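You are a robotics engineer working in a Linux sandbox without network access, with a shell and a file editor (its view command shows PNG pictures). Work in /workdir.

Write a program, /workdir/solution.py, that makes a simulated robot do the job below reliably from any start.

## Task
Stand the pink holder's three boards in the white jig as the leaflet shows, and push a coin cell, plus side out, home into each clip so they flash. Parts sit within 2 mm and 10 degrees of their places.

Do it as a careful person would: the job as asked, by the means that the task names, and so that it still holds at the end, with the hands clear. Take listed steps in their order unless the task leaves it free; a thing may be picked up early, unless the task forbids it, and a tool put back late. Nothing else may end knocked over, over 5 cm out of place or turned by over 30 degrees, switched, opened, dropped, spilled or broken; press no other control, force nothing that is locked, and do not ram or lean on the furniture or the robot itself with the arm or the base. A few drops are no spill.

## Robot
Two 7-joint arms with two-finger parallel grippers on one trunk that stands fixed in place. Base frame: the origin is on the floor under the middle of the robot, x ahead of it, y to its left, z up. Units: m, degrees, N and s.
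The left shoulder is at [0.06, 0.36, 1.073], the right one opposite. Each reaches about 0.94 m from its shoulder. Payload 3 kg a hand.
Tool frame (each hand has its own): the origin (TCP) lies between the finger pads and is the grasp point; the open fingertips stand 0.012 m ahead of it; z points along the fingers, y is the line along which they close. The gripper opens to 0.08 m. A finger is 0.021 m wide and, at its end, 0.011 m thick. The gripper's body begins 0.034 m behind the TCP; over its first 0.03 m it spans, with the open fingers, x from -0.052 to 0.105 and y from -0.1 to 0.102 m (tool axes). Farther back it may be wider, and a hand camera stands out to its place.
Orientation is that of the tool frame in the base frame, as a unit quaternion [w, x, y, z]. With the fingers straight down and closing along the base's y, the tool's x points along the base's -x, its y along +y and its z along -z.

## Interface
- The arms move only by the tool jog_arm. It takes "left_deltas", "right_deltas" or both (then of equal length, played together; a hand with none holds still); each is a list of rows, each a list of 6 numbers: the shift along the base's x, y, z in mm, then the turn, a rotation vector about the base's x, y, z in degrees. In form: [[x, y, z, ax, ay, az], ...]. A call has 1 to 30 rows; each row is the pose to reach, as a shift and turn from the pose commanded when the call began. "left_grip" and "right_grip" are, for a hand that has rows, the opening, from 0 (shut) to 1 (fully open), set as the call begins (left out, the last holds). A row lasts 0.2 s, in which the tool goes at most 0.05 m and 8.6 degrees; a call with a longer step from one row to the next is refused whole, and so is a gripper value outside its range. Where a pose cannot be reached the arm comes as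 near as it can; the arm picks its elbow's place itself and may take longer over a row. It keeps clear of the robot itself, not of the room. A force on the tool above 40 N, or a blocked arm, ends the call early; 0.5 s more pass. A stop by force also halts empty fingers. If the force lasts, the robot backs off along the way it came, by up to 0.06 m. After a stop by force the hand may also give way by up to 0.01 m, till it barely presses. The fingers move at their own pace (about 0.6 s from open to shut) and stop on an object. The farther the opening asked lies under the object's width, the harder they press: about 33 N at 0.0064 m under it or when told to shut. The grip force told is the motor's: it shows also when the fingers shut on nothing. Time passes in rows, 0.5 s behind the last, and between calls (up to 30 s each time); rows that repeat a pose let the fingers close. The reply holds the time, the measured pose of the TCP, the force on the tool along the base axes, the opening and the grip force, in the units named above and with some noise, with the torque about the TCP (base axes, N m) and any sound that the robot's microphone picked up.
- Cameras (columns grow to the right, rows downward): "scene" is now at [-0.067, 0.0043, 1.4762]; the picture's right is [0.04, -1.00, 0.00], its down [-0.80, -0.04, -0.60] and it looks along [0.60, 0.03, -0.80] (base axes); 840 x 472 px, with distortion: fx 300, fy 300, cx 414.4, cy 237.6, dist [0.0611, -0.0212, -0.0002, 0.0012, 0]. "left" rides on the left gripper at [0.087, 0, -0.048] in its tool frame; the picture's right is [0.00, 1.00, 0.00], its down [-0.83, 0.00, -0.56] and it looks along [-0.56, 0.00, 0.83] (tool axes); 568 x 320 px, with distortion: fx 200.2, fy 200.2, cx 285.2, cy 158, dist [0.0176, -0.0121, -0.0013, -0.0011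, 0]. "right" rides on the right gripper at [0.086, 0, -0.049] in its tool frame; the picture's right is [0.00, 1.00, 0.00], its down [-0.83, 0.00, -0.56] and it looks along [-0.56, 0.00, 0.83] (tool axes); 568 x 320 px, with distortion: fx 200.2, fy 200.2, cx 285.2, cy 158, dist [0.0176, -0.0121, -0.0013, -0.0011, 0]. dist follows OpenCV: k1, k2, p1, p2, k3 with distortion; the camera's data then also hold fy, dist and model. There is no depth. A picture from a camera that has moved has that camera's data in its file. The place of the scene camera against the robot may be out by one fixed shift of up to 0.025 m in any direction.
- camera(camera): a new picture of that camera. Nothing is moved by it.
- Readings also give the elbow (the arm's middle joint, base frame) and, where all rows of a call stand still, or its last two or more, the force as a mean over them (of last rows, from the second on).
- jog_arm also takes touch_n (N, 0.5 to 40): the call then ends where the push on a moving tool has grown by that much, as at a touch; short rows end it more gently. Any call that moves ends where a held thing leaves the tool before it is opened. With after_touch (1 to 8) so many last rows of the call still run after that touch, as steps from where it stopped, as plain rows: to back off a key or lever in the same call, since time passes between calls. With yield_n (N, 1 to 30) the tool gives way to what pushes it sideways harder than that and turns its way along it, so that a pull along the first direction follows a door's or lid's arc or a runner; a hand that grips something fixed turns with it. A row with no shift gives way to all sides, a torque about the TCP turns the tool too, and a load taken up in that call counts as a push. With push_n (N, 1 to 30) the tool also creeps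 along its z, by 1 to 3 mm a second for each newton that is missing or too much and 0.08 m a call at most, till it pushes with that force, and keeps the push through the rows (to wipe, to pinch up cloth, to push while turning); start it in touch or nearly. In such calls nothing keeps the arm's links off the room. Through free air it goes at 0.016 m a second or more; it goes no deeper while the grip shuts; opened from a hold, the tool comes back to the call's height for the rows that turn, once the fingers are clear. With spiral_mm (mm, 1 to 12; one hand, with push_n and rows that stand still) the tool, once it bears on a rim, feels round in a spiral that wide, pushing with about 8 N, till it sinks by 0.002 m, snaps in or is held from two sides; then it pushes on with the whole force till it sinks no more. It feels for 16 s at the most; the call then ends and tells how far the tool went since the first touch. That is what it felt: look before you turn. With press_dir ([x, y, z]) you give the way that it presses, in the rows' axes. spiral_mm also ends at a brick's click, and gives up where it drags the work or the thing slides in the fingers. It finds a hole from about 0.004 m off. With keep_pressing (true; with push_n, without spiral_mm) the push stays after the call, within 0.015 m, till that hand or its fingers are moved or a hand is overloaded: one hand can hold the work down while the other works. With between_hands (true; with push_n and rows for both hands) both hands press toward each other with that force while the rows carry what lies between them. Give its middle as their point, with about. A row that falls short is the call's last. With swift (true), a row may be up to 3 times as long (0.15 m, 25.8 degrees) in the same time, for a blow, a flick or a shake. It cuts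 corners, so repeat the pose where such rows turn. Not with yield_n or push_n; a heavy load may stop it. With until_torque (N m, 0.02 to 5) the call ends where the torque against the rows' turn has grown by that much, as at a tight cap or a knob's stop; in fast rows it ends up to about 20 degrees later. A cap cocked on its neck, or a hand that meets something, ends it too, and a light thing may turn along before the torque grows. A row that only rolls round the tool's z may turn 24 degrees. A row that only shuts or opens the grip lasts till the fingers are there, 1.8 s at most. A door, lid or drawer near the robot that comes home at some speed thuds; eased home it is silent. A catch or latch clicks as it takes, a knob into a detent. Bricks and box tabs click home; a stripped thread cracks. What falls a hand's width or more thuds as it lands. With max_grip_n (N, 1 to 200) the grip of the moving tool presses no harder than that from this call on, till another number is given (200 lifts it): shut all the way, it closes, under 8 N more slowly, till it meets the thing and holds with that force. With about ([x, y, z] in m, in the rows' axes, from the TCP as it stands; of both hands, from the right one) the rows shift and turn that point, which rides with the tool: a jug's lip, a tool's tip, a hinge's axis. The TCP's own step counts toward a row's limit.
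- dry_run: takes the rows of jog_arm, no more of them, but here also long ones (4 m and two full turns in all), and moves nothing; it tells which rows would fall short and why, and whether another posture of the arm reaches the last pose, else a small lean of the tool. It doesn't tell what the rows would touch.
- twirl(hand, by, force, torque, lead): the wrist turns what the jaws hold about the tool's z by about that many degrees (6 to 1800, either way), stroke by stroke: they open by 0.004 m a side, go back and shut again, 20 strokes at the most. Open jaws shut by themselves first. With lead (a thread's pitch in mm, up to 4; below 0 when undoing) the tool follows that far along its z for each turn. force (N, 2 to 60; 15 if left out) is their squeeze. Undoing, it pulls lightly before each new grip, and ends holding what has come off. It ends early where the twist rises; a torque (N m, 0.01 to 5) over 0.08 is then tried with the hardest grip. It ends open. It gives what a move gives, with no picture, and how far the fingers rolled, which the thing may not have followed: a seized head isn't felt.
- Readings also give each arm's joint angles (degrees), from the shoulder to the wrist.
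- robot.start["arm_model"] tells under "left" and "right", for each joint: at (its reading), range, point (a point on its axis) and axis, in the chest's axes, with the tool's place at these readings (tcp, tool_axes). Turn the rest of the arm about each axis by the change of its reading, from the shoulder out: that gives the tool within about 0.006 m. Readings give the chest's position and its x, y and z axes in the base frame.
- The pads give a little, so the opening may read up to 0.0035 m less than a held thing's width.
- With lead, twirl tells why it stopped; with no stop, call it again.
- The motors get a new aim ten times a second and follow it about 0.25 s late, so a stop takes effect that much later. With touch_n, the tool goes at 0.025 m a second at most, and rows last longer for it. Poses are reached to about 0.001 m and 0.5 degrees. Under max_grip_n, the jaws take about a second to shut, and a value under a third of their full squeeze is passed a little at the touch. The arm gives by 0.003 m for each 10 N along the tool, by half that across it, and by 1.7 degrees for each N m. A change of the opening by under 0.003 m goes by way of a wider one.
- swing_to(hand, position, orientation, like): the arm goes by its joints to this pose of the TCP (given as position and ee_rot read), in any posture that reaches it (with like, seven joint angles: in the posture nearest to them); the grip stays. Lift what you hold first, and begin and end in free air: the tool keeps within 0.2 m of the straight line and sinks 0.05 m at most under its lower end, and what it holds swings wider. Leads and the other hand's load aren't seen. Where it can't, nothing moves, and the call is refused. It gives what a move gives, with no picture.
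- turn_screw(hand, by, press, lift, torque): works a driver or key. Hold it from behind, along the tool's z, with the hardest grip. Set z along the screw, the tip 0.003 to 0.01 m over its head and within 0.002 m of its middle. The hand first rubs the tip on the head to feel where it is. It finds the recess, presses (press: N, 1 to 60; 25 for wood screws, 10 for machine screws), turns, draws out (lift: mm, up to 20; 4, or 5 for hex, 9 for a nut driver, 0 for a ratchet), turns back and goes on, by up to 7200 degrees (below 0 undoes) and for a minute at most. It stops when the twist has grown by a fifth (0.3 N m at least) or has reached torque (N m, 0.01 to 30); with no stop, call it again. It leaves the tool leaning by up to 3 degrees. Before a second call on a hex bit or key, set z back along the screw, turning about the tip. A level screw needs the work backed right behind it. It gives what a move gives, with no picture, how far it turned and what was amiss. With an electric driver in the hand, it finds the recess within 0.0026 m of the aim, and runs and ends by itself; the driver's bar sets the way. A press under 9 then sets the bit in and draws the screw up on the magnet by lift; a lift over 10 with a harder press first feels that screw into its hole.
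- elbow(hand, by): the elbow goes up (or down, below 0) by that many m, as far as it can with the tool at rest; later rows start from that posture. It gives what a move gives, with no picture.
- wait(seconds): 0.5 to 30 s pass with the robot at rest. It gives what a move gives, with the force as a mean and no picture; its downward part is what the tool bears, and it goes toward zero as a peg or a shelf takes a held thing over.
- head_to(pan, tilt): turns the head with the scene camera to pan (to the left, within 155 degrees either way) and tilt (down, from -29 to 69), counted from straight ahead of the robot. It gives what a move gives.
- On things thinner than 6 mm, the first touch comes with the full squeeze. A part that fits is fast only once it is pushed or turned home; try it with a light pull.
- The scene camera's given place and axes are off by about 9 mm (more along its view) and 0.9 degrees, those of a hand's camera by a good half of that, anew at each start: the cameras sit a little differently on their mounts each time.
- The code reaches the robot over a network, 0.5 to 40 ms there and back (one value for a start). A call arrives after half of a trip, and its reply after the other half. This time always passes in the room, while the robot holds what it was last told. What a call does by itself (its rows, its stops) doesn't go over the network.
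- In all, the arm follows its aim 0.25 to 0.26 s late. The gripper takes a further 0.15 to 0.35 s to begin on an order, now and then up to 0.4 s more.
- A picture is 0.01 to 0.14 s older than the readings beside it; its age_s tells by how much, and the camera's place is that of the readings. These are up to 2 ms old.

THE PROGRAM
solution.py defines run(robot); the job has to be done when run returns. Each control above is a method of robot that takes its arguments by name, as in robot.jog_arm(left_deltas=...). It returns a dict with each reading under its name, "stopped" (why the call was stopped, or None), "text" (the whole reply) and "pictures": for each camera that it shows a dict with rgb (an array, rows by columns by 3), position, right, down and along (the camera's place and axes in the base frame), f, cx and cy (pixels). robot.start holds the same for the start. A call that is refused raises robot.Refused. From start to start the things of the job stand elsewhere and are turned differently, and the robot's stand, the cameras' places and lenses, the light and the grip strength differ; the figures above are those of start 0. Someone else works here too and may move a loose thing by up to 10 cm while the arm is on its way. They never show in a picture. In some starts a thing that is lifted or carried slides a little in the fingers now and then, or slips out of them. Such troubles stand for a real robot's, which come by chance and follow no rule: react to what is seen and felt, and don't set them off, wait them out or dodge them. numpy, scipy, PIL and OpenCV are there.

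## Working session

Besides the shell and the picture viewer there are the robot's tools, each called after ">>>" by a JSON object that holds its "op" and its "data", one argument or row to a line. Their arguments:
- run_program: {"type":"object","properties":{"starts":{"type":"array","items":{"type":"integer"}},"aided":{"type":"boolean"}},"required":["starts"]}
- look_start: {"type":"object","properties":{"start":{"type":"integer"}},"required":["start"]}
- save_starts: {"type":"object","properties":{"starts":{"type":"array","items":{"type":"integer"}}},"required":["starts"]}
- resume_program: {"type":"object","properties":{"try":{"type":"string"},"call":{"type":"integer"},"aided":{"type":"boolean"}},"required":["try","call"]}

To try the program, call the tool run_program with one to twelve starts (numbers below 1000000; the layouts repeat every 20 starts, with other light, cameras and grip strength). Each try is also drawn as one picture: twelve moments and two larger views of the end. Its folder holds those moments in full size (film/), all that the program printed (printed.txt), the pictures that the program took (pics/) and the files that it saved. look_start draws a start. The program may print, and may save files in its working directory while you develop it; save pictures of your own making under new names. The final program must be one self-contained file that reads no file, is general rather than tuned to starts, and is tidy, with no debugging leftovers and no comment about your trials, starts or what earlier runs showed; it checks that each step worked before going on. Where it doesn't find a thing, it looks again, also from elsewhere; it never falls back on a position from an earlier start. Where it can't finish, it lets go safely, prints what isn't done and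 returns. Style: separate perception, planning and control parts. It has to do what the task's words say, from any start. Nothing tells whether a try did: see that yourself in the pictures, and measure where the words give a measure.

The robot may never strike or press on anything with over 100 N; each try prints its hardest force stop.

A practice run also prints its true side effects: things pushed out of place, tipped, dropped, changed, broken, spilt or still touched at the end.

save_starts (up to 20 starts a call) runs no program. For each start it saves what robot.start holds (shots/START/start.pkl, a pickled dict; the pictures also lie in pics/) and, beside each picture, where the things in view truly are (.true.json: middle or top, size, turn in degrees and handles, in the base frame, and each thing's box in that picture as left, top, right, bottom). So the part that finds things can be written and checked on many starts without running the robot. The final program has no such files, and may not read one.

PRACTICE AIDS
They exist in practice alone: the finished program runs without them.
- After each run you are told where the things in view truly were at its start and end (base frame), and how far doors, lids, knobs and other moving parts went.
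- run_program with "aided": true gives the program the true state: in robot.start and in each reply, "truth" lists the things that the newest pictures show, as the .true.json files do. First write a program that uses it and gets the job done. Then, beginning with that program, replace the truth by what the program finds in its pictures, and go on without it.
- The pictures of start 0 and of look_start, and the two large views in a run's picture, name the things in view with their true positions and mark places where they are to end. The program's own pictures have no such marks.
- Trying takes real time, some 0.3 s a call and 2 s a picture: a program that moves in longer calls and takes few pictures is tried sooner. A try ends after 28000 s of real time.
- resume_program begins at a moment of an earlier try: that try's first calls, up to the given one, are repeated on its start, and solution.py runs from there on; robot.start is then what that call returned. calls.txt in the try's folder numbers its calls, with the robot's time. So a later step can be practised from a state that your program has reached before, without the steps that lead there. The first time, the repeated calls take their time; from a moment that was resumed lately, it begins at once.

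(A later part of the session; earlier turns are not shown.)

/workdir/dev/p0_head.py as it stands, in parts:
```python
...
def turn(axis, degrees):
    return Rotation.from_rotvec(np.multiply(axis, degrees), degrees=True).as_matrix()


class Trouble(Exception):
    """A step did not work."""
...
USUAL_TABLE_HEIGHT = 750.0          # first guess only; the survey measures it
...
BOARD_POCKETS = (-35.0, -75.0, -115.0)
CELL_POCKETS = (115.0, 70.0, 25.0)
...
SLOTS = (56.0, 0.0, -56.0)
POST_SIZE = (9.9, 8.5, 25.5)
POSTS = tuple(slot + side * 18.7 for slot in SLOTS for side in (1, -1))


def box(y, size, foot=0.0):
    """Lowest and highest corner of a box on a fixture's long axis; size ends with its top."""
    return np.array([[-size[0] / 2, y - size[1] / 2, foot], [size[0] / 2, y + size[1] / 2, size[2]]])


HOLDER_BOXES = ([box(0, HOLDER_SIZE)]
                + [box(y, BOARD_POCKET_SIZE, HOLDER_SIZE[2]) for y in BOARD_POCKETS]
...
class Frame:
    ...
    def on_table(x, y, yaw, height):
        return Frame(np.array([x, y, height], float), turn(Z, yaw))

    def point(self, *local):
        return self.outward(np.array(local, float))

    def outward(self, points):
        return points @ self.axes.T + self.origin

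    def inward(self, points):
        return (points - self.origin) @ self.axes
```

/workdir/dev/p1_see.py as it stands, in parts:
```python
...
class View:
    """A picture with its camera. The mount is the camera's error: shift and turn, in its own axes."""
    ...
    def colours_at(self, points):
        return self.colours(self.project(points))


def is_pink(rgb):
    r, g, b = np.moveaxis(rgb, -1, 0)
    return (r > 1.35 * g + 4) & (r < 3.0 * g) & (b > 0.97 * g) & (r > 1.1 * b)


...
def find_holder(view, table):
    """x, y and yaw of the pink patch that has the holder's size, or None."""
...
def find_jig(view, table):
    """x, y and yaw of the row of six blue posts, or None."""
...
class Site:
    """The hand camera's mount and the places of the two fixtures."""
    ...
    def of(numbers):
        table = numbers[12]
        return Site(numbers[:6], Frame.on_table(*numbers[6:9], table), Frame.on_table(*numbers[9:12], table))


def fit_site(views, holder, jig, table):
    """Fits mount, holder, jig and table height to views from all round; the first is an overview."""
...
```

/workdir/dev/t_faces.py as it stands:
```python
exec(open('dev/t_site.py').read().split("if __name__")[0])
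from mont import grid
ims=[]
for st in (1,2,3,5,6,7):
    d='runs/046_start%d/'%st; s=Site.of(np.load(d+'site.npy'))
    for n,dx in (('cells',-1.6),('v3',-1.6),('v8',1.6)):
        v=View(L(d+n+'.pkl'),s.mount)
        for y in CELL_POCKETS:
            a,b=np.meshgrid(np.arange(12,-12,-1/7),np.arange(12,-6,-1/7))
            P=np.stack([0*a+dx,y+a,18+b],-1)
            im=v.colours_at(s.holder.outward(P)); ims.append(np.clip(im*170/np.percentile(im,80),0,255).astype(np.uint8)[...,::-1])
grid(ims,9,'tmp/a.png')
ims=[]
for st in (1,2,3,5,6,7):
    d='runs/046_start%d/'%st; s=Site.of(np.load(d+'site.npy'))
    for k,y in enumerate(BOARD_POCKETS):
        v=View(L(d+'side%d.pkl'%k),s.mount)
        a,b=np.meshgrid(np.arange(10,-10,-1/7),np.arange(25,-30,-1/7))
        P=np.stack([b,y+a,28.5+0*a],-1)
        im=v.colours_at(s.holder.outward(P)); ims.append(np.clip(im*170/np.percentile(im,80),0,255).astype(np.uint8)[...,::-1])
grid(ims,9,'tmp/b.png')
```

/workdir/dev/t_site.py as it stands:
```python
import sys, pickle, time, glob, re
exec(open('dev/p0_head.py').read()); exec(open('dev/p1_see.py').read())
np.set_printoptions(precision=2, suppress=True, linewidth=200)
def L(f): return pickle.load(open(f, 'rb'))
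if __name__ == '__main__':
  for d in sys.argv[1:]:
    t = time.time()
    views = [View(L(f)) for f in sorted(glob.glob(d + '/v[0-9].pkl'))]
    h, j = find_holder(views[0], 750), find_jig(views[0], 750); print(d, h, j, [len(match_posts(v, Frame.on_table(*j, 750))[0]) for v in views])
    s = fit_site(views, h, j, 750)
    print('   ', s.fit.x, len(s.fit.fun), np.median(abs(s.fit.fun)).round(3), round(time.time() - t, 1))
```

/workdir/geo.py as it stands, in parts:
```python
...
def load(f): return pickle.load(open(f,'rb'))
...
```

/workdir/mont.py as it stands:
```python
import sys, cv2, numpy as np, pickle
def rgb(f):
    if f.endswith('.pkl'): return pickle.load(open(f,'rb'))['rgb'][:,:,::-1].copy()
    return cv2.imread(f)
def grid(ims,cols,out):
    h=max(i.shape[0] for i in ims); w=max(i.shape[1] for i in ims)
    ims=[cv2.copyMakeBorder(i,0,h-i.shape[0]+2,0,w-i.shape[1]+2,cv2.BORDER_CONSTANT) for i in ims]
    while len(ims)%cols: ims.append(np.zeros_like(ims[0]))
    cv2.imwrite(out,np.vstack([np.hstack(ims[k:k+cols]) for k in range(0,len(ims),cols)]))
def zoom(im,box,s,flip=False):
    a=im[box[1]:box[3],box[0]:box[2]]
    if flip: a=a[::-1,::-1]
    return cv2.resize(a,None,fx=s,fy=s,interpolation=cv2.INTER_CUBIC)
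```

View /workdir/tmp/a.png

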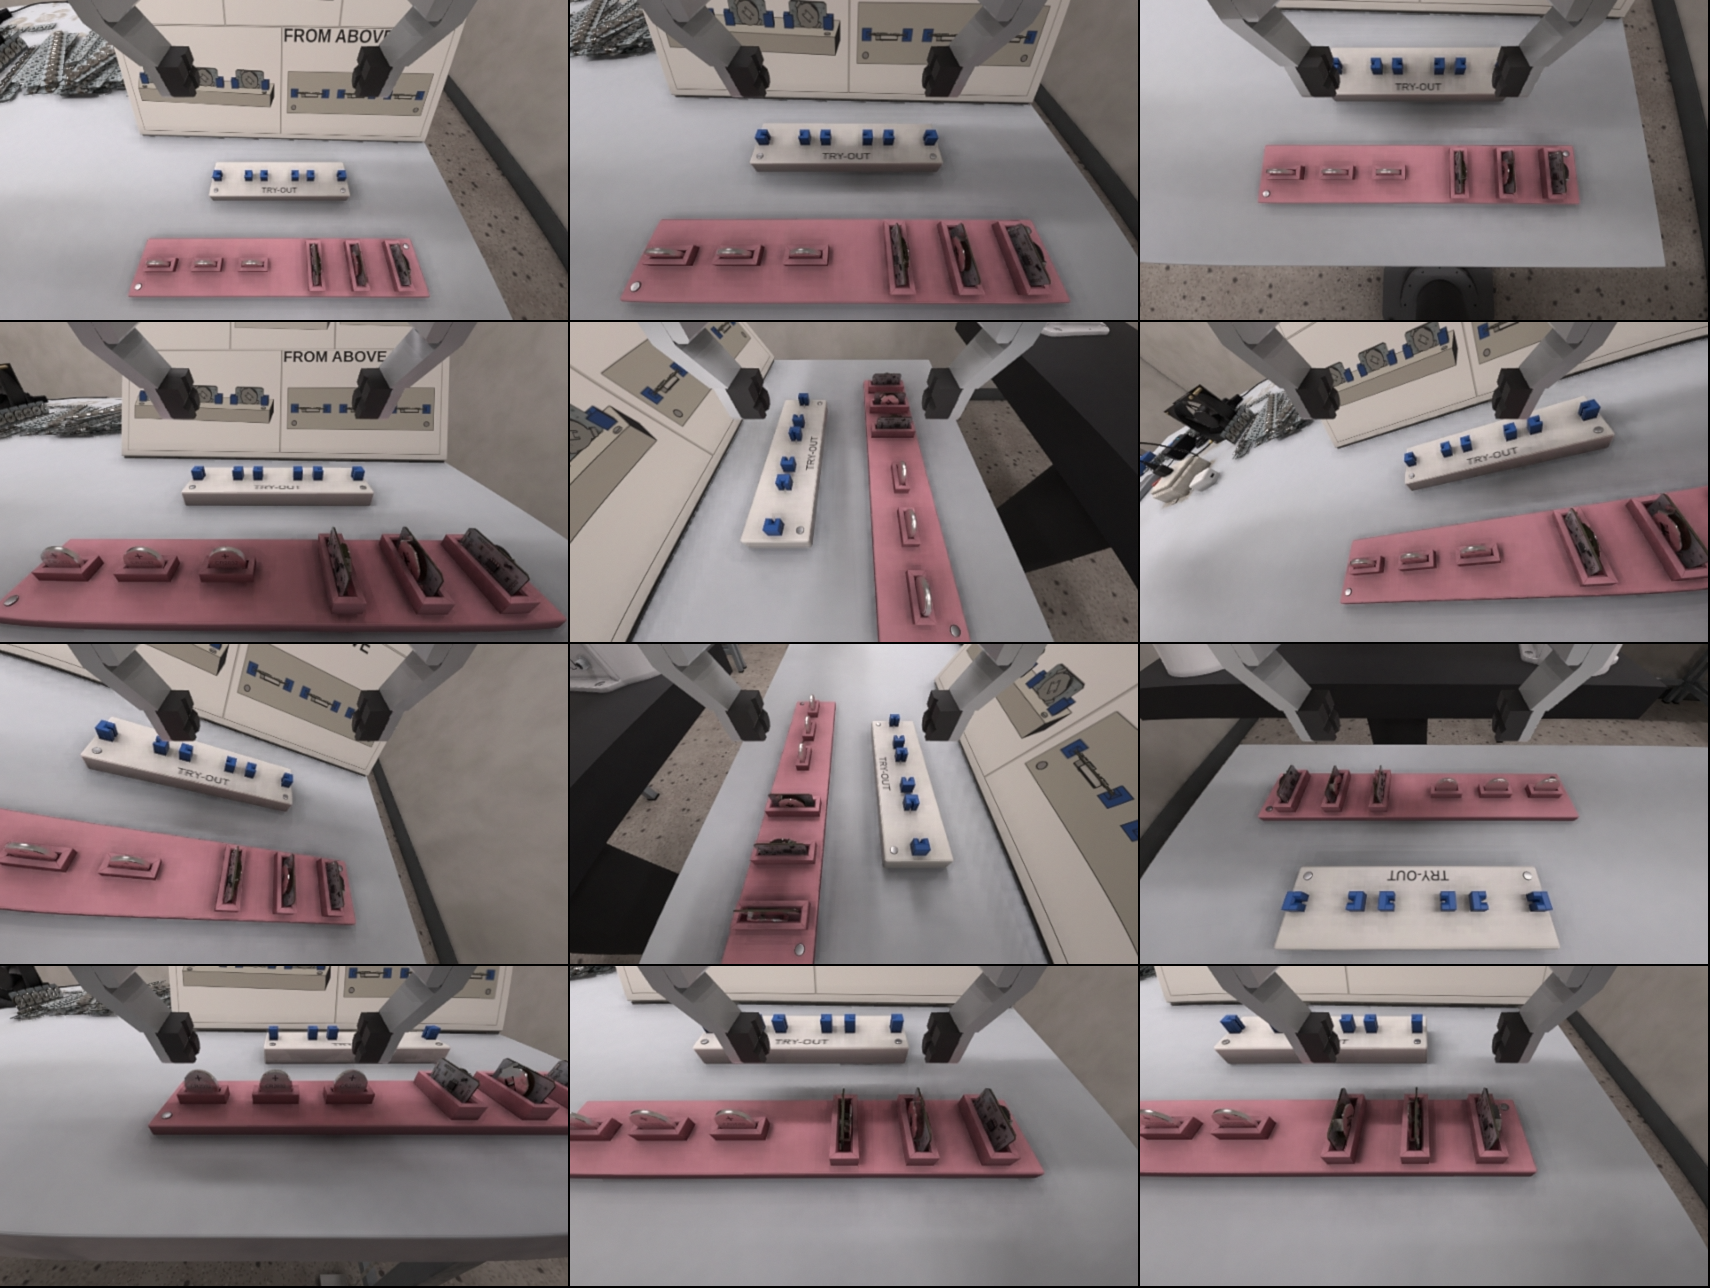

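View /workdir/tmp/b.png

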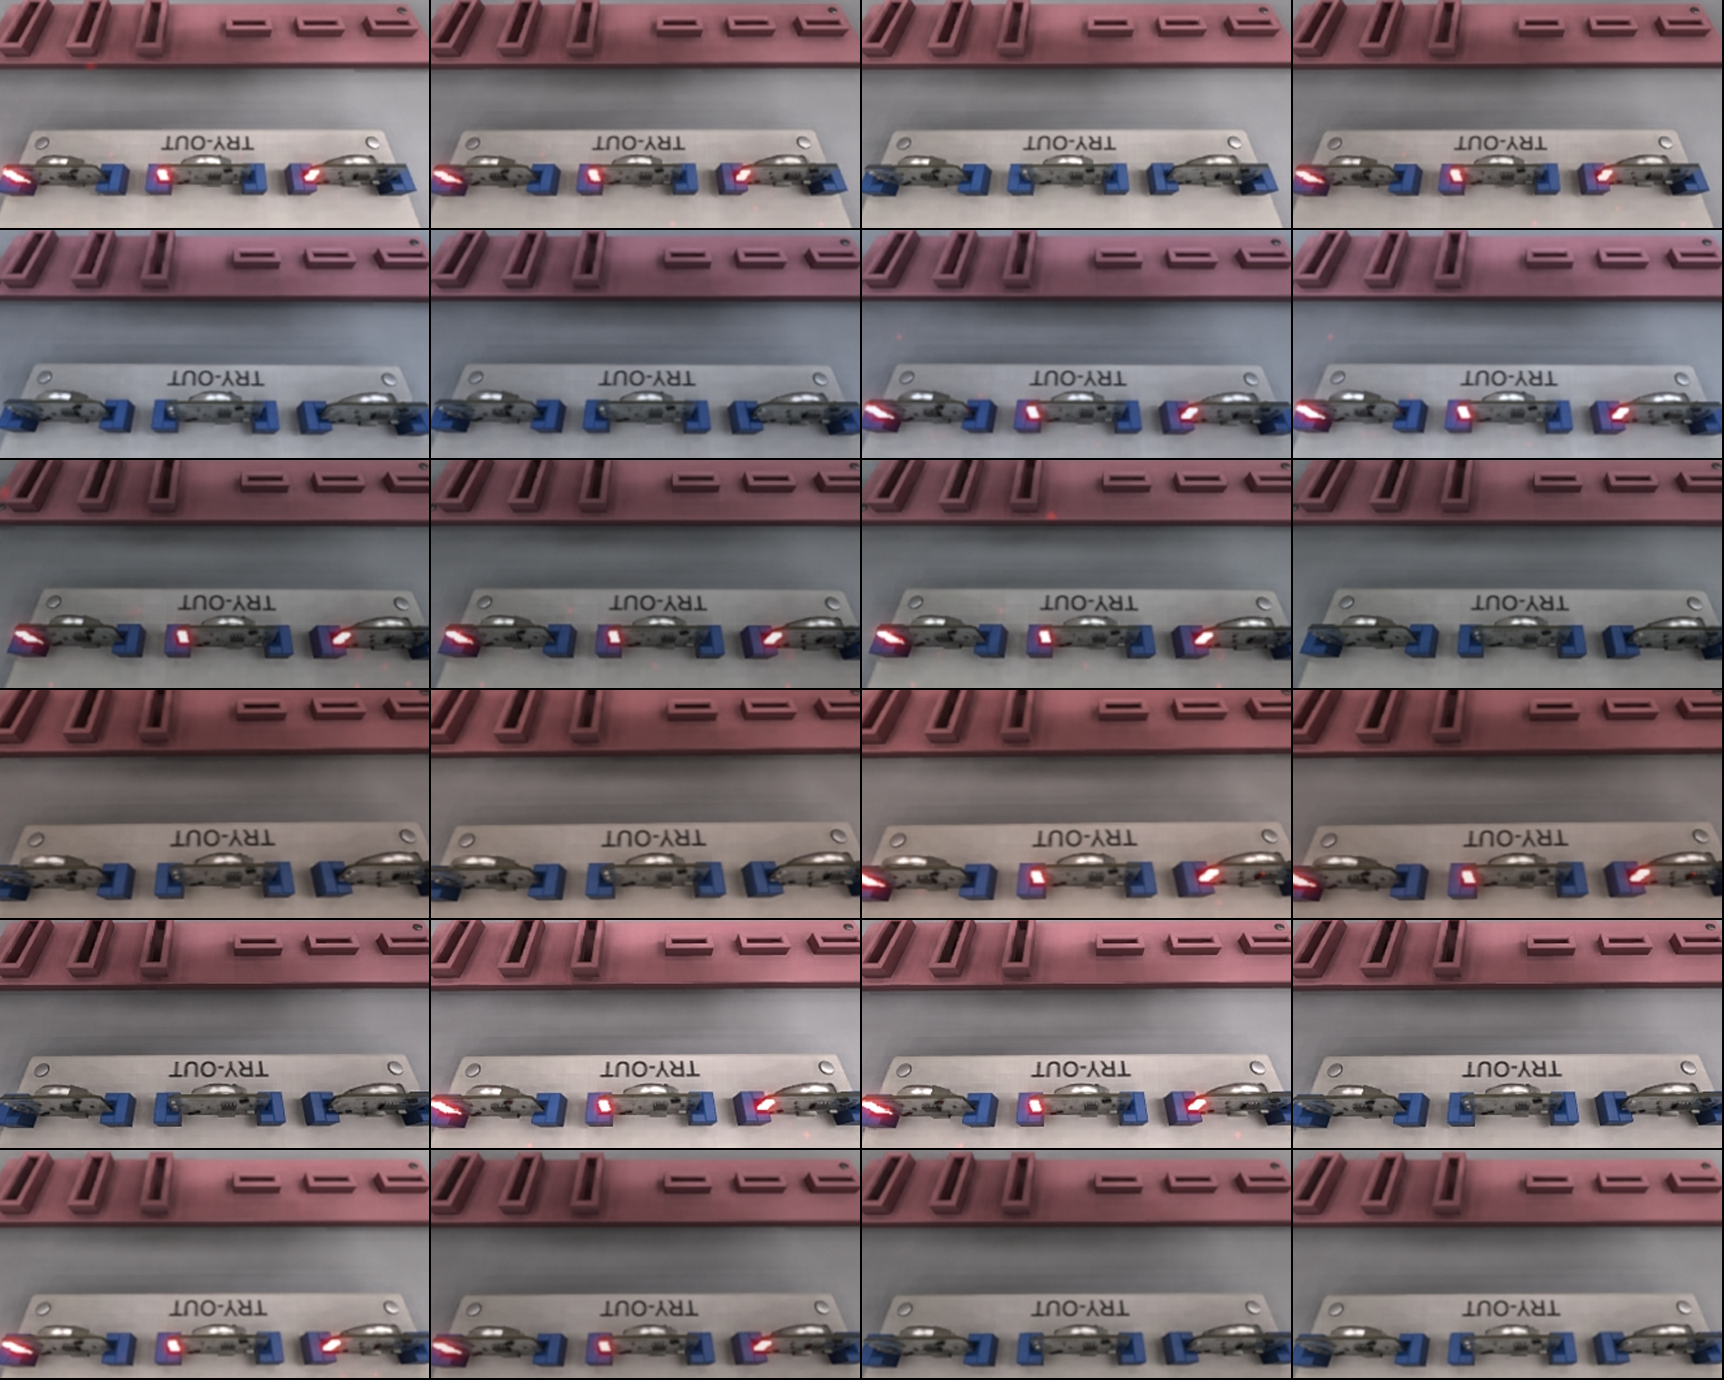

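```bash
cd /workdir; cp mont.py dev/mont.py; python dev/t_faces.py && python - <<'E'
import cv2,numpy as np
a=cv2.imread('tmp/a.png');b=cv2.imread('tmp/b.png');print(a.shape,b.shape)
E
```

```text
(768, 1530, 3) (774, 1278, 3)
```

View /workdir/tmp/a.png

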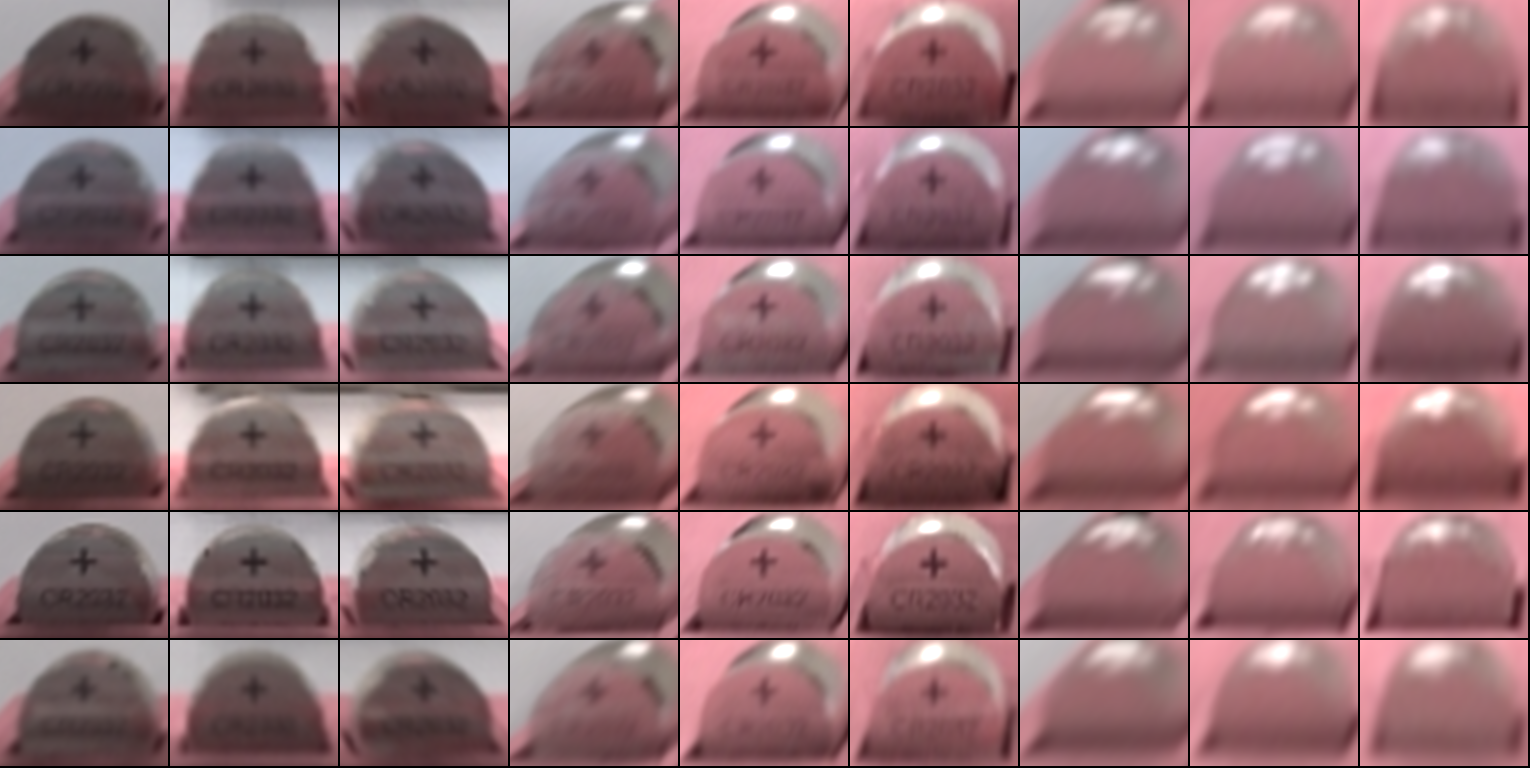

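View /workdir/tmp/b.png

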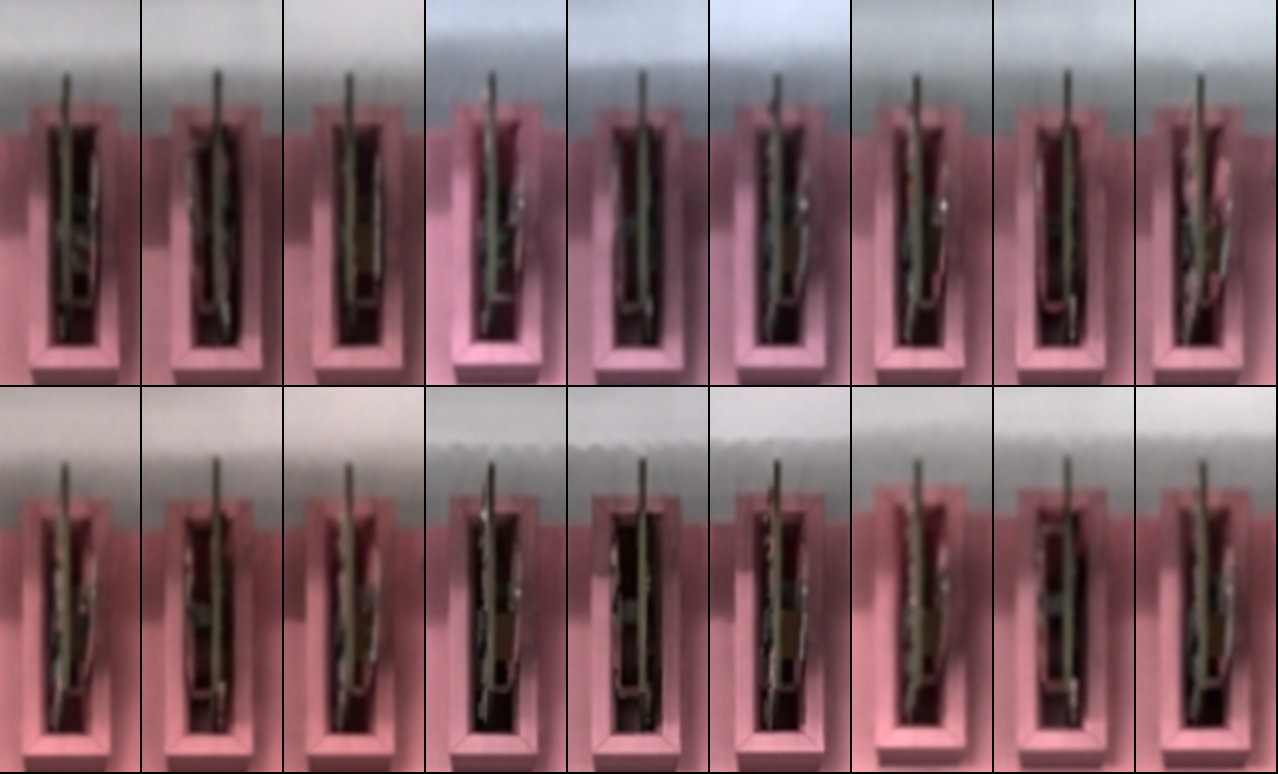

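```bash
cd /workdir; cat > dev/t_faces2.py <<'E'
exec(open('dev/t_site.py').read().split("if __name__")[0])
from mont import grid
ims=[]
for st in (1,2,3,5,6,7):
    d='runs/046_start%d/'%st; s=Site.of(np.load(d+'site.npy'))
    for n,dy in (('v4',2),('v7',-2)):
        v=View(L(d+n+'.pkl'),s.mount)
        for y in BOARD_POCKETS:
            a,b=np.meshgrid(np.arange(20,-20,-1/5.5),np.arange(32,12,-1/5.5))
            P=np.stack([a,y+dy+0*a,b],-1)
            im=v.colours_at(s.holder.outward(P)); ims.append(np.clip(im*170/np.percentile(im,80),0,255).astype(np.uint8)[...,::-1])
grid(ims,6,'tmp/a.png')
E
python dev/t_faces2.py
```

```text
(no output)
```

View /workdir/tmp/a.png

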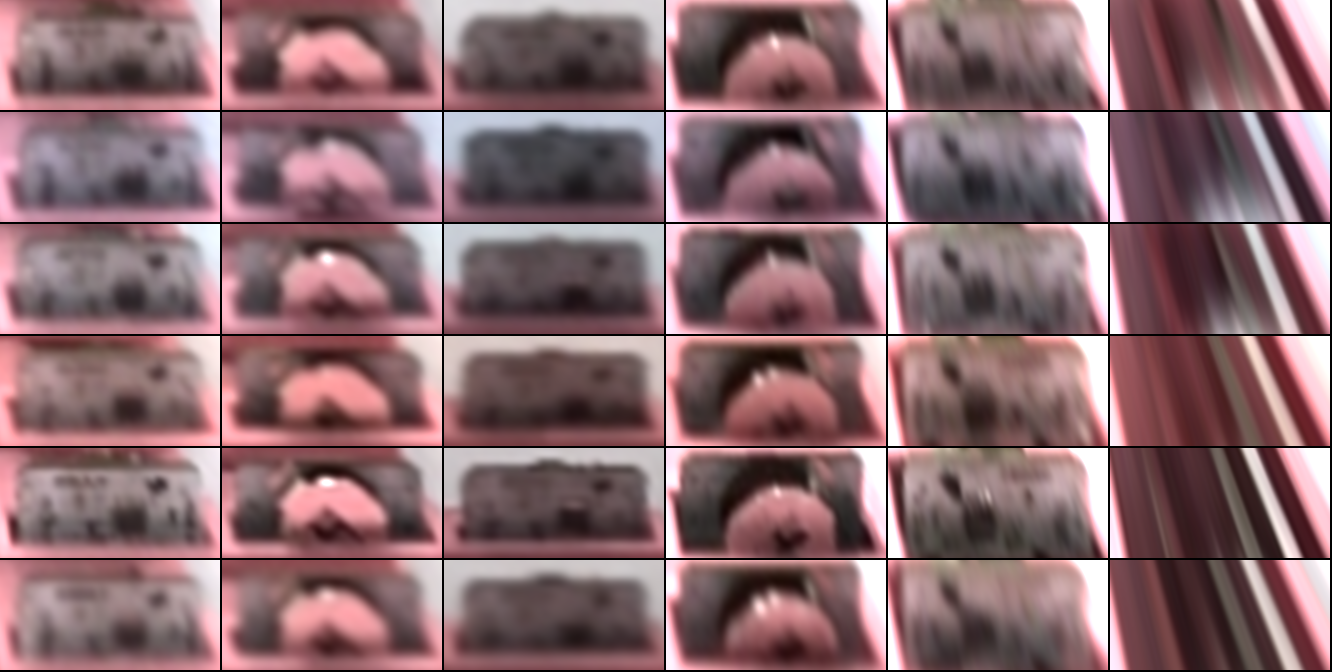

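```bash
cd /workdir; cat > dev/t_marks.py <<'E'
exec(open('dev/t_site.py').read().split("if __name__")[0])
def patch(view, frame, xs, ys, zs):
    return view.colours_at(frame.outward(np.stack(np.meshgrid(xs, ys, zs), -1).reshape(-1, 3)))
def clip_shine(view, holder, pocket, side):
    z = np.linspace(20.5, 24, 4)
    clip = patch(view, holder, np.linspace(-5, 5, 7), pocket + side * 3.6, z)
    bare = patch(view, holder, [-14.5, -13.5, 13.5, 14.5], pocket - side * 0.3, z + 1.5)
    return np.median(clip[:, 0]) / np.median(bare[:, 0])
def plus_contrast(view, holder, pocket, side):
    a = np.radians(np.arange(0, 360, 45)); r = np.tile([1.2, 2.1], 4)
    best = -1
    for spin in np.radians(np.arange(-40, 41, 8)):
        star = np.c_[0 * a, r * np.cos(a + spin), r * np.sin(a + spin)]
        g = np.arange(-1, 1.1, 0.33)
        mid = np.stack(np.meshgrid(side * 1.6, pocket - 4.7 * np.sin(spin) + g, 18 + 4.7 * np.cos(spin) + g), -1).reshape(-1, 1, 3)
        grey = view.colours_at(holder.outward(mid + star)).sum(-1)
        arms, between = grey[:, ::2], grey[:, 1::2]
        c = (np.minimum(between, np.roll(between, 1, 1)) - arms).min(1) / between.mean(1)
        best = max(best, c.max())
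    return best
for st in (1,2,3,5,6,7):
    d='runs/046_start%d/'%st; s=Site.of(np.load(d+'site.npy'))
    V=lambda n: View(L(d+n+'.pkl'),s.mount)
    print(st, np.array([clip_shine(V(n),s.holder,y,sd) for n,sd in (('v4',1),('v7',-1)) for y in BOARD_POCKETS][:5]),
      np.array([100*plus_contrast(V(n),s.holder,y,sd) for n,sd in (('cells',-1),('v3',-1),('v8',1),('end0',1)) for y in CELL_POCKETS]))
    out=[]
    for j in range(6):
        v=V('end%d'%j)
        for y in SLOTS:
            st_=Frame(s.jig.point(-0.2,y,26.3),s.jig.axes@turn(Y,-5))
            c=patch(v,st_,np.linspace(2,6,5),np.linspace(-19,-9,11),np.linspace(-4,6,11))
            out.append(int(100*np.mean((c[:,0]>1.25*c[:,1]+30)&(c[:,0]>150))))
    print('   ',out)
E
python dev/t_marks.py
```

```text
1 [0.62 1.81 0.77 1.35 0.47] [24.93 21.4  22.16 11.04 19.46 16.73 -0.68 -1.78 -1.02 -0.94  0.18  0.5 ]
    [7, 5, 13, 4, 4, 7, 0, 0, 0, 4, 2, 6, 6, 4, 8, 0, 0, 0]
2 [0.74 1.65 0.78 1.26 0.39] [19.29 23.91 24.98  9.73 13.39 14.29 -0.54 -1.9  -0.65 -1.69  0.39  0.72]
    [0, 0, 0, 0, 0, 0, 1, 2, 2, 3, 3, 7, 1, 2, 2, 0, 0, 0]
3 [0.73 1.71 0.86 1.44 0.45] [23.54 27.99 27.69 12.46 23.08 16.77 -0.45 -1.28 -2.51  4.05  0.63  0.93]
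    [0, 0, 0, 1, 0, 2, 2, 1, 4, 0, 0, 0, 2, 1, 3, 2, 0, 3]
5 [0.71 1.81 0.8  1.36 0.48] [26.9  27.04 24.8   9.99 21.41 20.5  -1.09 -1.9  -0.68  5.7   0.72  0.6 ]
    [0, 0, 0, 0, 0, 0, 5, 3, 9, 3, 2, 5, 4, 2, 6, 0, 0, 0]
6 [0.69 1.98 0.87 1.53 0.39] [38.36 37.38 37.4  17.33 24.83 31.74 -0.85 -1.65  0.09  7.53 -0.28  0.3 ]
    [0, 0, 0, 15, 14, 19, 15, 13, 18, 0, 0, 0, 15, 13, 18, 16, 16, 21]
7 [0.74 1.74 0.84 1.29 0.41] [20.18 21.62 21.48 14.27 13.06 15.12 -1.35 -2.3  -0.79 -0.25 -0.19  0.07]
    [4, 6, 15, 1, 1, 3, 0, 0, 0, 0, 0, 0, 4, 4, 7, 3, 3, 6]
```

```bash
cd /workdir; cat >> dev/p0_head.py <<'E'
E
python - <<'E'
s=open('dev/p0_head.py').read()
s=s.replace('''POSTS = tuple(slot + side * 18.7 for slot in SLOTS for side in (1, -1))
''','''POSTS = tuple(slot + side * 18.7 for slot in SLOTS for side in (1, -1))

POCKETED_HEIGHT = 18.0              # middle of a board or cell in its pocket
STANDING_HEIGHT = 26.3              # middle of a board in its slot
STANDING_LEAN = 5.0                 # the clip's weight tips a standing board toward the robot
BOARD_WIDTH, BOARD_HEIGHT = 33.0, 21.4
CELL_HOME = np.array([-2.05, -0.4, 0.0])                    # in a standing board's frame
CLIP_MOUTH = np.array([0, -np.cos(np.radians(47)), np.sin(np.radians(47))])
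''')
s=s.replace('''    def inward(self, points):
        return (points - self.origin) @ self.axes
''','''    def inward(self, points):
        return (points - self.origin) @ self.axes

    def shifted(self, shift):
        return Frame(self.origin + shift, self.axes)


def standing(jig, slot, lean=STANDING_LEAN):
    """Frame of a board that stands in a slot: x out of its back, y to the left, z up its face."""
    return Frame(jig.point(-0.2, slot, STANDING_HEIGHT), jig.axes @ turn(Y, -lean))
''')
open('dev/p0_head.py','w').write(s)
E
cat > dev/p2_parts.py <<'E'
def patch(view, frame, xs, ys, zs):
    """Colours on a grid of points in a frame."""
    return view.colours_at(frame.outward(np.stack(np.meshgrid(xs, ys, zs, indexing='ij'), -1)))


def shows_clip(view, holder, pocket, side):
    """The steel clip mirrors the holder, so it is brighter than the dark board beside it."""
    heights = POCKETED_HEIGHT + np.linspace(2.5, 6, 4)
    clip = patch(view, holder, np.linspace(-5, 5, 7), pocket + side * 3.6, heights)
    board = patch(view, holder, [-14.5, -13.5, 13.5, 14.5], pocket - side * 0.3, heights + 1.5)
    shine = np.median(clip[..., 0]) / np.median(board[..., 0])
    log('clip', pocket, side, shine, is_pink(board).mean())  #DEV
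    return shine > 1.15 and is_pink(board).mean() < 0.7


def shows_plus(view, holder, pocket, side):
    """Looks for the stamped cross: four arms that are darker than the metal between them."""
    rays, radii = np.radians(np.arange(0, 360, 45)), np.tile([1.2, 2.1], 4)
    play = np.linspace(-1, 1, 7)
    best = 0.0
    for spin in np.radians(np.arange(-40, 41, 8)):
        star = np.c_[np.zeros(8), radii * np.cos(rays + spin), radii * np.sin(rays + spin)]
        middles = np.stack(np.meshgrid(side * 1.6, pocket - 4.7 * np.sin(spin) + play,
                                       POCKETED_HEIGHT + 4.7 * np.cos(spin) + play), -1).reshape(-1, 1, 3)
        grey = view.colours_at(holder.outward(middles + star)).sum(-1)
        arms, between = grey[:, ::2], grey[:, 1::2]
        contrast = (np.minimum(between, np.roll(between, 1, 1)) - arms).min(1) / between.mean(1)
        best = max(best, contrast.max())
    log('plus', pocket, side, best)  #DEV
    return best > 0.1


def lamp_red(view, board):
    """How red the place of a standing board's lamp is."""
    return patch(view, board, np.linspace(2, 5, 4), np.linspace(-17, -11, 7), np.linspace(-3, 5, 9))[..., 0].mean()

E
cat > dev/p3_plan.py <<'E'
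# ======================================================================================
# Planning: poses of the tool
# ======================================================================================

FINGERS_DOWN = np.diag([-1.0, 1.0, -1.0])
FINGERTIP, FINGER_WIDTH = 11.8, 21.0
BOARD_GRIP, CELL_GRIP = 15.0, 15.0          # height of the TCP over the middle of what it holds
CARRY_HEIGHT = 70.0
PINCH_LEVEL = 4.0                           # the fingertip that backs the board ends this far over its middle


def tool(frame, point, yaw=0.0, pitch=0.0, roll=0.0):
    """Fingers down at a point of a frame; yaw 0 closes along its y with the camera on the near side."""
    return Frame(frame.point(*point), frame.axes @ turn(X, roll) @ turn(Y, pitch) @ turn(Z, yaw) @ FINGERS_DOWN)


def drawn_back(pose, distance):
    return Frame(pose.point(0, 0, -distance), pose.axes)


def overview_poses(holder):
    return [tool(holder, (x, y, z)) for x, y, z in ((60, 0, 180), (20, 0, 240), (20, 80, 200), (20, -80, 200))]


def survey_poses(holder):
    return [tool(holder, (65, 0, 105)),
            tool(holder, (40, 0, 100), pitch=25),
            tool(holder, (30, 0, 100), pitch=-25),
            tool(holder, (45, 40, 100), yaw=-90),
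            tool(holder, (50, 30, 110), roll=22),
            tool(holder, (50, -30, 110), roll=-22),
            tool(holder, (28, 0, 105), yaw=180),
            tool(holder, (45, -40, 100), yaw=90)]


def board_face_poses(holder, pocket):
    """Sides of a pocketed board, each with a pose that shows it."""
    return [(side, tool(holder, (0, pocket + side * off, 65), yaw=-90 * side))
            for off in (-10, 10) for side in (-1, 1)]


def cell_face_poses(holder, pocket):
    return [(side, tool(holder, (side * 10, pocket + off, 52), yaw=90 + 90 * side, pitch=15 * side))
            for off in (0, 25) for side in (-1, 1)]


def board_grip_pose(holder, pocket, clip_side):
    """The grip that has the clip toward the robot once the hand is at yaw 90."""
    return tool(holder, (0, pocket, POCKETED_HEIGHT + BOARD_GRIP), yaw=90 - 90 * clip_side)


def cell_grip_pose(holder, pocket, plus_side):
    return tool(holder, (0, pocket, POCKETED_HEIGHT + CELL_GRIP), yaw=-90 * plus_side)


def board_set_pose(jig, slot, height):
    """The held board this far over its seat. The hand leans away from the leaflet."""
    return tool(standing(jig, slot, 7.5), (-1.0, 0, BOARD_GRIP - 0.5 + height), yaw=90)


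def cell_feed_pose(board, way, clearance):
    """The held cell this far out along the clip's mouth, and this far off the board's face."""
    middle = CELL_HOME + way * CLIP_MOUTH + 0.3 * np.cross(CLIP_MOUTH, X) - (clearance + 0.2) * X
    return drawn_back(tool(board, middle, yaw=90, pitch=-2), CELL_GRIP)


def pinch_pose(board, gap, right_level, standoff):
    """The left finger backs the board's left edge while the right one bears on the cell's rim.

    The hand is yawed so that the right finger passes the standoff in front of the board's
    middle plane, and rolled so that its tip is at right_level.
    """
    roll = -np.degrees(np.arcsin((right_level - PINCH_LEVEL) / gap))
    across, closing, ahead = (turn(X, roll) @ turn(Z, -12) @ FINGERS_DOWN).T
    left_tip = np.array([0, BOARD_WIDTH / 2 - 1, PINCH_LEVEL])
    right_corner = left_tip - closing * gap - across * FINGER_WIDTH / 2
    point = left_tip - closing * gap / 2 - ahead * FINGERTIP
    return tool(board, point - across * (standoff + right_corner[0]) / across[0], yaw=-12, roll=roll)


def board_check_pose(jig, slot):
    return tool(jig, (-5, slot, 70), pitch=-20)


def lamp_check_pose(jig):
    return tool(jig, (-65, 0, 80), yaw=180)

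E
cat > dev/p4_act.py <<'E'
# ======================================================================================
# Control
# ======================================================================================

FULL_GRIP = 200
OPEN = 80.0


class Hand:
    """One arm, driven to poses in the base frame."""

    def __init__(self, robot, side):
        self.robot, self.side, self.reply = robot, side, robot.start
        self.aim = self.pose
        self.mount = np.zeros(6)

    def reading(self, name):
        return np.array(self.reply[f'{self.side}_{name}'], float)

    @property
    def pose(self):
        return Frame(1000 * self.reading('position'), Rotation.from_quat(np.roll(self.reading('ee_rot'), -1)).as_matrix())

    @property
    def gap(self):
        return 1000 * float(self.reading('finger_gap'))

    @property
    def force(self):
        return self.reading('mean force' if f'{self.side}_mean force' in self.reply else 'ft_force')

    def move(self, goal=None, gap=None, step=40.0, hold=0, **limits):
        """Goes straight to a pose and stays for some rows. False if the robot stopped on the way."""
        goal = goal or self.aim
        while True:
            way = np.r_[goal.origin - self.aim.origin,
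                        Rotation.from_matrix(goal.axes @ self.aim.axes.T).as_rotvec(degrees=True)]
            needed = int(np.ceil(max(np.linalg.norm(way[:3]) / step, np.linalg.norm(way[3:]) / 8, 1)))
            rows = np.outer(np.arange(1, min(needed, 30 - hold) + 1) / needed, way)
            orders = {f'{self.side}_deltas': rows.tolist() + [rows[-1].tolist()] * hold}
            if gap is not None:
                orders[f'{self.side}_grip'] = min(gap / OPEN, 1.0)
            self.reply = self.robot.jog_arm(**orders, **limits)
            if self.reply['stopped']:
                log('stopped', self.reply['stopped'], self.force)  #DEV
                self.aim = self.pose
                return False
            self.aim = Frame(self.aim.origin + rows[-1, :3], turn(rows[-1, 3:], 1) @ self.aim.axes)
            if len(rows) == needed:
                return True

    def travel(self, goal, gap=None, hold=0):
        """A move through free air. Long turns of the wrist go by the middle of its range."""
        middle = turn(Z, 45) @ FINGERS_DOWN
        start, end = (Rotation.from_matrix(p.axes @ middle.T).as_rotvec(degrees=True)[2] for p in (self.aim, goal))
        stages = [Frame((self.aim.origin + goal.origin) / 2, middle)] if abs(end - start) > 150 else []
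        for stage in stages + [goal]:
            if not self.move(stage, gap, hold=hold if stage is goal else 0):
                return False
        return True

    def settle(self, goal, step=5.0, tolerance=0.5):
        """Goes to a pose and takes out the error that friction in the joints leaves."""
        for _ in range(5):
            if not self.move(goal, step=step, hold=1):
                return False
            error = self.pose.origin - goal.origin
            if abs(error).max() < tolerance:
                break
            self.aim = self.aim.shifted(0.55 * np.clip(error, -2, 2))
        return True

    def look(self, pose=None):
        if pose is not None:
            self.travel(pose, hold=2)
        return View(self.robot.camera(camera=self.side)['pictures'][self.side], self.mount)


def search_holder(robot):
    """Rough place of the holder from the head's camera, which looks about if it has to."""
    picture = robot.start['pictures']['scene']
    for pan, tilt in ((0, 55), (25, 50), (-25, 50), (0, 35), (50, 45), (-50, 45), (None, None)):
        found = find_holder(View(picture), USUAL_TABLE_HEIGHT)
        if found is not None:
            return Frame.on_table(*found, USUAL_TABLE_HEIGHT)
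        if pan is not None:
            robot.head_to(pan=pan, tilt=tilt)
            picture = robot.camera(camera='scene')['pictures']['scene']
    raise Trouble('the holder is not in sight')


def survey(hand, rough):
    """Measures holder, jig and the hand camera's mount from views all round."""
    problem = Trouble('holder and jig are not in sight of the hand')
    for pose in overview_poses(rough):
        overview = hand.look(pose)
        holder, jig = find_holder(overview, rough.origin[2]), find_jig(overview, rough.origin[2])
        if holder is None or jig is None:
            continue
        views = [hand.look(pose) for pose in survey_poses(Frame.on_table(*holder, rough.origin[2]))]
        try:
            return fit_site([overview] + views, holder, jig, rough.origin[2])
        except Trouble as trouble:
            problem = trouble
    raise problem


def marked_side(hand, holder, pocket, poses, shows_mark):
    for side, pose in poses(holder, pocket):
        if shows_mark(hand.look(pose), holder, pocket, side):
            return side
    return None


def pick(hand, grip, opening):
    hand.travel(drawn_back(grip, CARRY_HEIGHT - 33), gap=opening)
    hand.settle(grip, step=10)
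    hand.move(gap=0, hold=5, max_grip_n=FULL_GRIP)
    inhand(hand, 'grip')  #DEV
    hand.move(drawn_back(grip, CARRY_HEIGHT - 33), step=10, hold=1)
    inhand(hand, 'lift')  #DEV
    return hand.gap > 1


def stand_board(hand, site, pocket, slot):
    side = marked_side(hand, site.holder, pocket, board_face_poses, shows_clip)
    if side is None or not pick(hand, board_grip_pose(site.holder, pocket, side), 16):
        raise Trouble('no board')
    hand.travel(board_set_pose(site.jig, slot, 26))
    hand.settle(board_set_pose(site.jig, slot, 16))
    inhand(hand, 'over')  #DEV
    for height in (7, 3):
        hand.move(board_set_pose(site.jig, slot, height), step=2, hold=3)
        log('down', standing(site.jig, slot).inward(hand.pose.origin), hand.force)  #DEV
    hand.move(gap=16, hold=4)
    hand.move(board_set_pose(site.jig, slot, 26), step=10)
    hand.travel(board_check_pose(site.jig, slot), gap=OPEN, hold=2)
    placed(hand, standing(site.jig, slot), 'stood')  #DEV


def feed_cell(hand, site, pocket, board):
    side = marked_side(hand, site.holder, pocket, cell_face_poses, shows_plus)
    if side is None or not pick(hand, cell_grip_pose(site.holder, pocket, side), 12):
        raise Trouble('no cell')
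    hand.travel(cell_feed_pose(board, 38, 3))
    hand.settle(cell_feed_pose(board, 22, 3))
    inhand(hand, 'over')  #DEV
    hand.move(cell_feed_pose(board, 22, -0.4), hold=1)
    hand.move(cell_feed_pose(board, 15, -0.4), step=1, hold=2)
    log('in', hand.pose.origin - hand.aim.origin, hand.force)  #DEV
    hand.move(cell_feed_pose(board, 14, 0.7), hold=1)
    hand.move(gap=8, hold=4)
    hand.move(drawn_back(hand.aim, 22), step=5)


def press_cell(hand, board):
    standoff = 1.4
    start = pinch_pose(board, 31, 7, standoff)
    hand.travel(drawn_back(start, 35), gap=43)
    placed(hand, board, 'rest')  #DEV
    hand.settle(start)
    for _ in range(10):
        hand.move(gap=0, hold=8, max_grip_n=5)
        shut = hand.gap
        hand.move(pinch_pose(board, shut - 1.5, -0.5, standoff), step=0.5, hold=2)
        gap = hand.gap
        log('stroke', shut, gap, hand.force)  #DEV
        hand.move(gap=gap + 7, hold=3)
        if shut < 26.2 and gap < 26.6:
            break
        hand.settle(pinch_pose(board, gap, np.clip(1.5 * (gap - 25.7) + 3, 3, 7), standoff), tolerance=0.7)
    hand.move(drawn_back(hand.aim, 40), step=10)
    placed(hand, board, 'home')  #DEV


def flashing(hand, jig, slots):
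    """Which of the boards are seen both lit and dark."""
    hand.travel(lamp_check_pose(jig), gap=OPEN, hold=2)
    levels = []
    for _ in range(10):
        view = hand.look()
        levels.append([lamp_red(view, standing(jig, slot)) for slot in slots])
        blinks = np.max(levels, 0) > 1.4 * np.min(levels, 0)
        if blinks.all():
            break
        hand.move()
    log('lamps', np.array(levels).T)  #DEV
    return blinks


def run(robot):
    robot = spy(robot)  #DEV
    rough = search_holder(robot)
    idle, hand = Hand(robot, 'left'), Hand(robot, 'right')
    idle.move(Frame(np.array([420, rough.origin[1] + 500, 1080]), idle.aim.axes))
    hand.move(tool(rough, (60, -60, 280)))
    site = survey(hand, rough)
    hand.mount = site.mount
    keep(site)  #DEV
    for pocket, slot in zip(BOARD_POCKETS, SLOTS):
        stand_board(hand, site, pocket, slot)
    hand.look(cell_face_poses(site.holder, 70)[1][1])  #DEV
    for k, (pocket, slot) in enumerate(zip(CELL_POCKETS, SLOTS)):
        board = standing(site.jig, slot)
        feed_cell(hand, site, pocket, board)
        press_cell(hand, board)
        print(flashing(hand, site.jig, SLOTS[:k + 1]))
    hand.travel(tool(site.holder, (30, 0, 200), yaw=90))
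E
cat > dev/p9_dev.py <<'E'
import pickle
np.set_printoptions(precision=2, suppress=True, linewidth=200)
_S = {'n': 0, 'log': None, 'robot': None}
def log(*a):
    line = ' '.join(('%.2f' % x) if isinstance(x, (float, np.floating)) else str(x).replace('\n', '') for x in a)
    with open('log.txt', 'a') as f: f.write('[%d p%d] %s\n' % (_S.get('calls', 0), _S['n'], line))
class spy:
    def __init__(self, robot): self.r = robot; self.start = robot.start; _S['robot'] = self; self.last = robot.start; self.truth = []
    def camera(self, camera):
        r = self.r.camera(camera=camera); _S['calls'] = _S.get('calls', 0) + 1
        pic = dict(r['pictures'][camera]); self.truth = pic['truth'] = r.get('truth', [])
        for k in ('right_position', 'right_ee_rot', 'right_finger_gap'): pic[k] = self.last.get(k)
        _S['n'] += 1; pickle.dump(pic, open('p%d.pkl' % _S['n'], 'wb')); return r
    def __getattr__(self, name):
        def call(**k):
            self.last = getattr(self.r, name)(**k); _S['calls'] = _S.get('calls', 0) + 1
            ex = [x for x in self.last['text'].split('\n') if x and not x.startswith(('left', 'right', 'chest', 'head', 'time', 'stops')) and 'as much as was asked' not in x]
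            if ex: log('!!', ex)
            return self.last
        if name == 'Refused': return self.r.Refused
        return call
def keep(site):
    np.save('site.npy', site.fit.x); log('site', site.fit.x)
def _parts():
    return [t for t in _S['robot'].truth or [] if t['name'] in ('flasher board', 'fresh coin cell')]
def inhand(hand, tag):
    if 'truth' not in _S['robot'].start: return log(tag, 'gap', hand.gap)
    hand.look(); T = _parts(); P = hand.pose
    if not T: return log(tag, 'nothing', hand.gap)
    t = min(T, key=lambda t: np.linalg.norm(1000 * np.array(t['centre']) - P.origin))
    log(tag, t['name'][-5:], P.inward(1000 * np.array(t['centre'])).round(1), t['yaw'], t['tilt'], round(1000 * (t['foot_top_z'][1] - t['foot_top_z'][0])), 'gap', hand.gap)
def placed(hand, board, tag):
    if 'truth' not in _S['robot'].start: return
    hand.look(); out = []
    for t in _parts():
        c = board.inward(1000 * np.array(t['centre']))
        if np.linalg.norm(c) < 28:
            if 'cell' in t['name']: c = c - CELL_HOME; c = np.array([c @ CLIP_MOUTH, c @ np.cross(CLIP_MOUTH, X), -c[0]])
            out.append((t['name'][-5:], c.round(1).tolist(), t['tilt']))
    log(tag, out)
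E
cat > dev/build.py <<'E'
import sys, re
dev = 'final' not in sys.argv
parts = ['p0_head', 'p1_see', 'p2_parts', 'p3_plan', 'p4_act']
s = '\n\n\n'.join(open('dev/%s.py' % p).read().strip('\n') for p in parts) + '\n'
if dev: s += '\n\n' + open('dev/p9_dev.py').read()
else: s = ''.join(l for l in s.splitlines(True) if '#DEV' not in l)
for a in sys.argv[1:]:
    if a.endswith('.py'): s += '\n\n' + open(a).read()
open('solution.py', 'w').write(s); compile(s, 'solution.py', 'exec'); print(len(s.splitlines()), 'lines', 'dev' if dev else 'final')
E
python dev/build.py; python -c "
import numpy as np
a=np.radians(47);m=np.array([0,-np.cos(a),np.sin(a)]);print(np.cross(m,[1,0,0]))"
```

```text
698 lines dev
[-0.          0.7313537   0.68199836]
```

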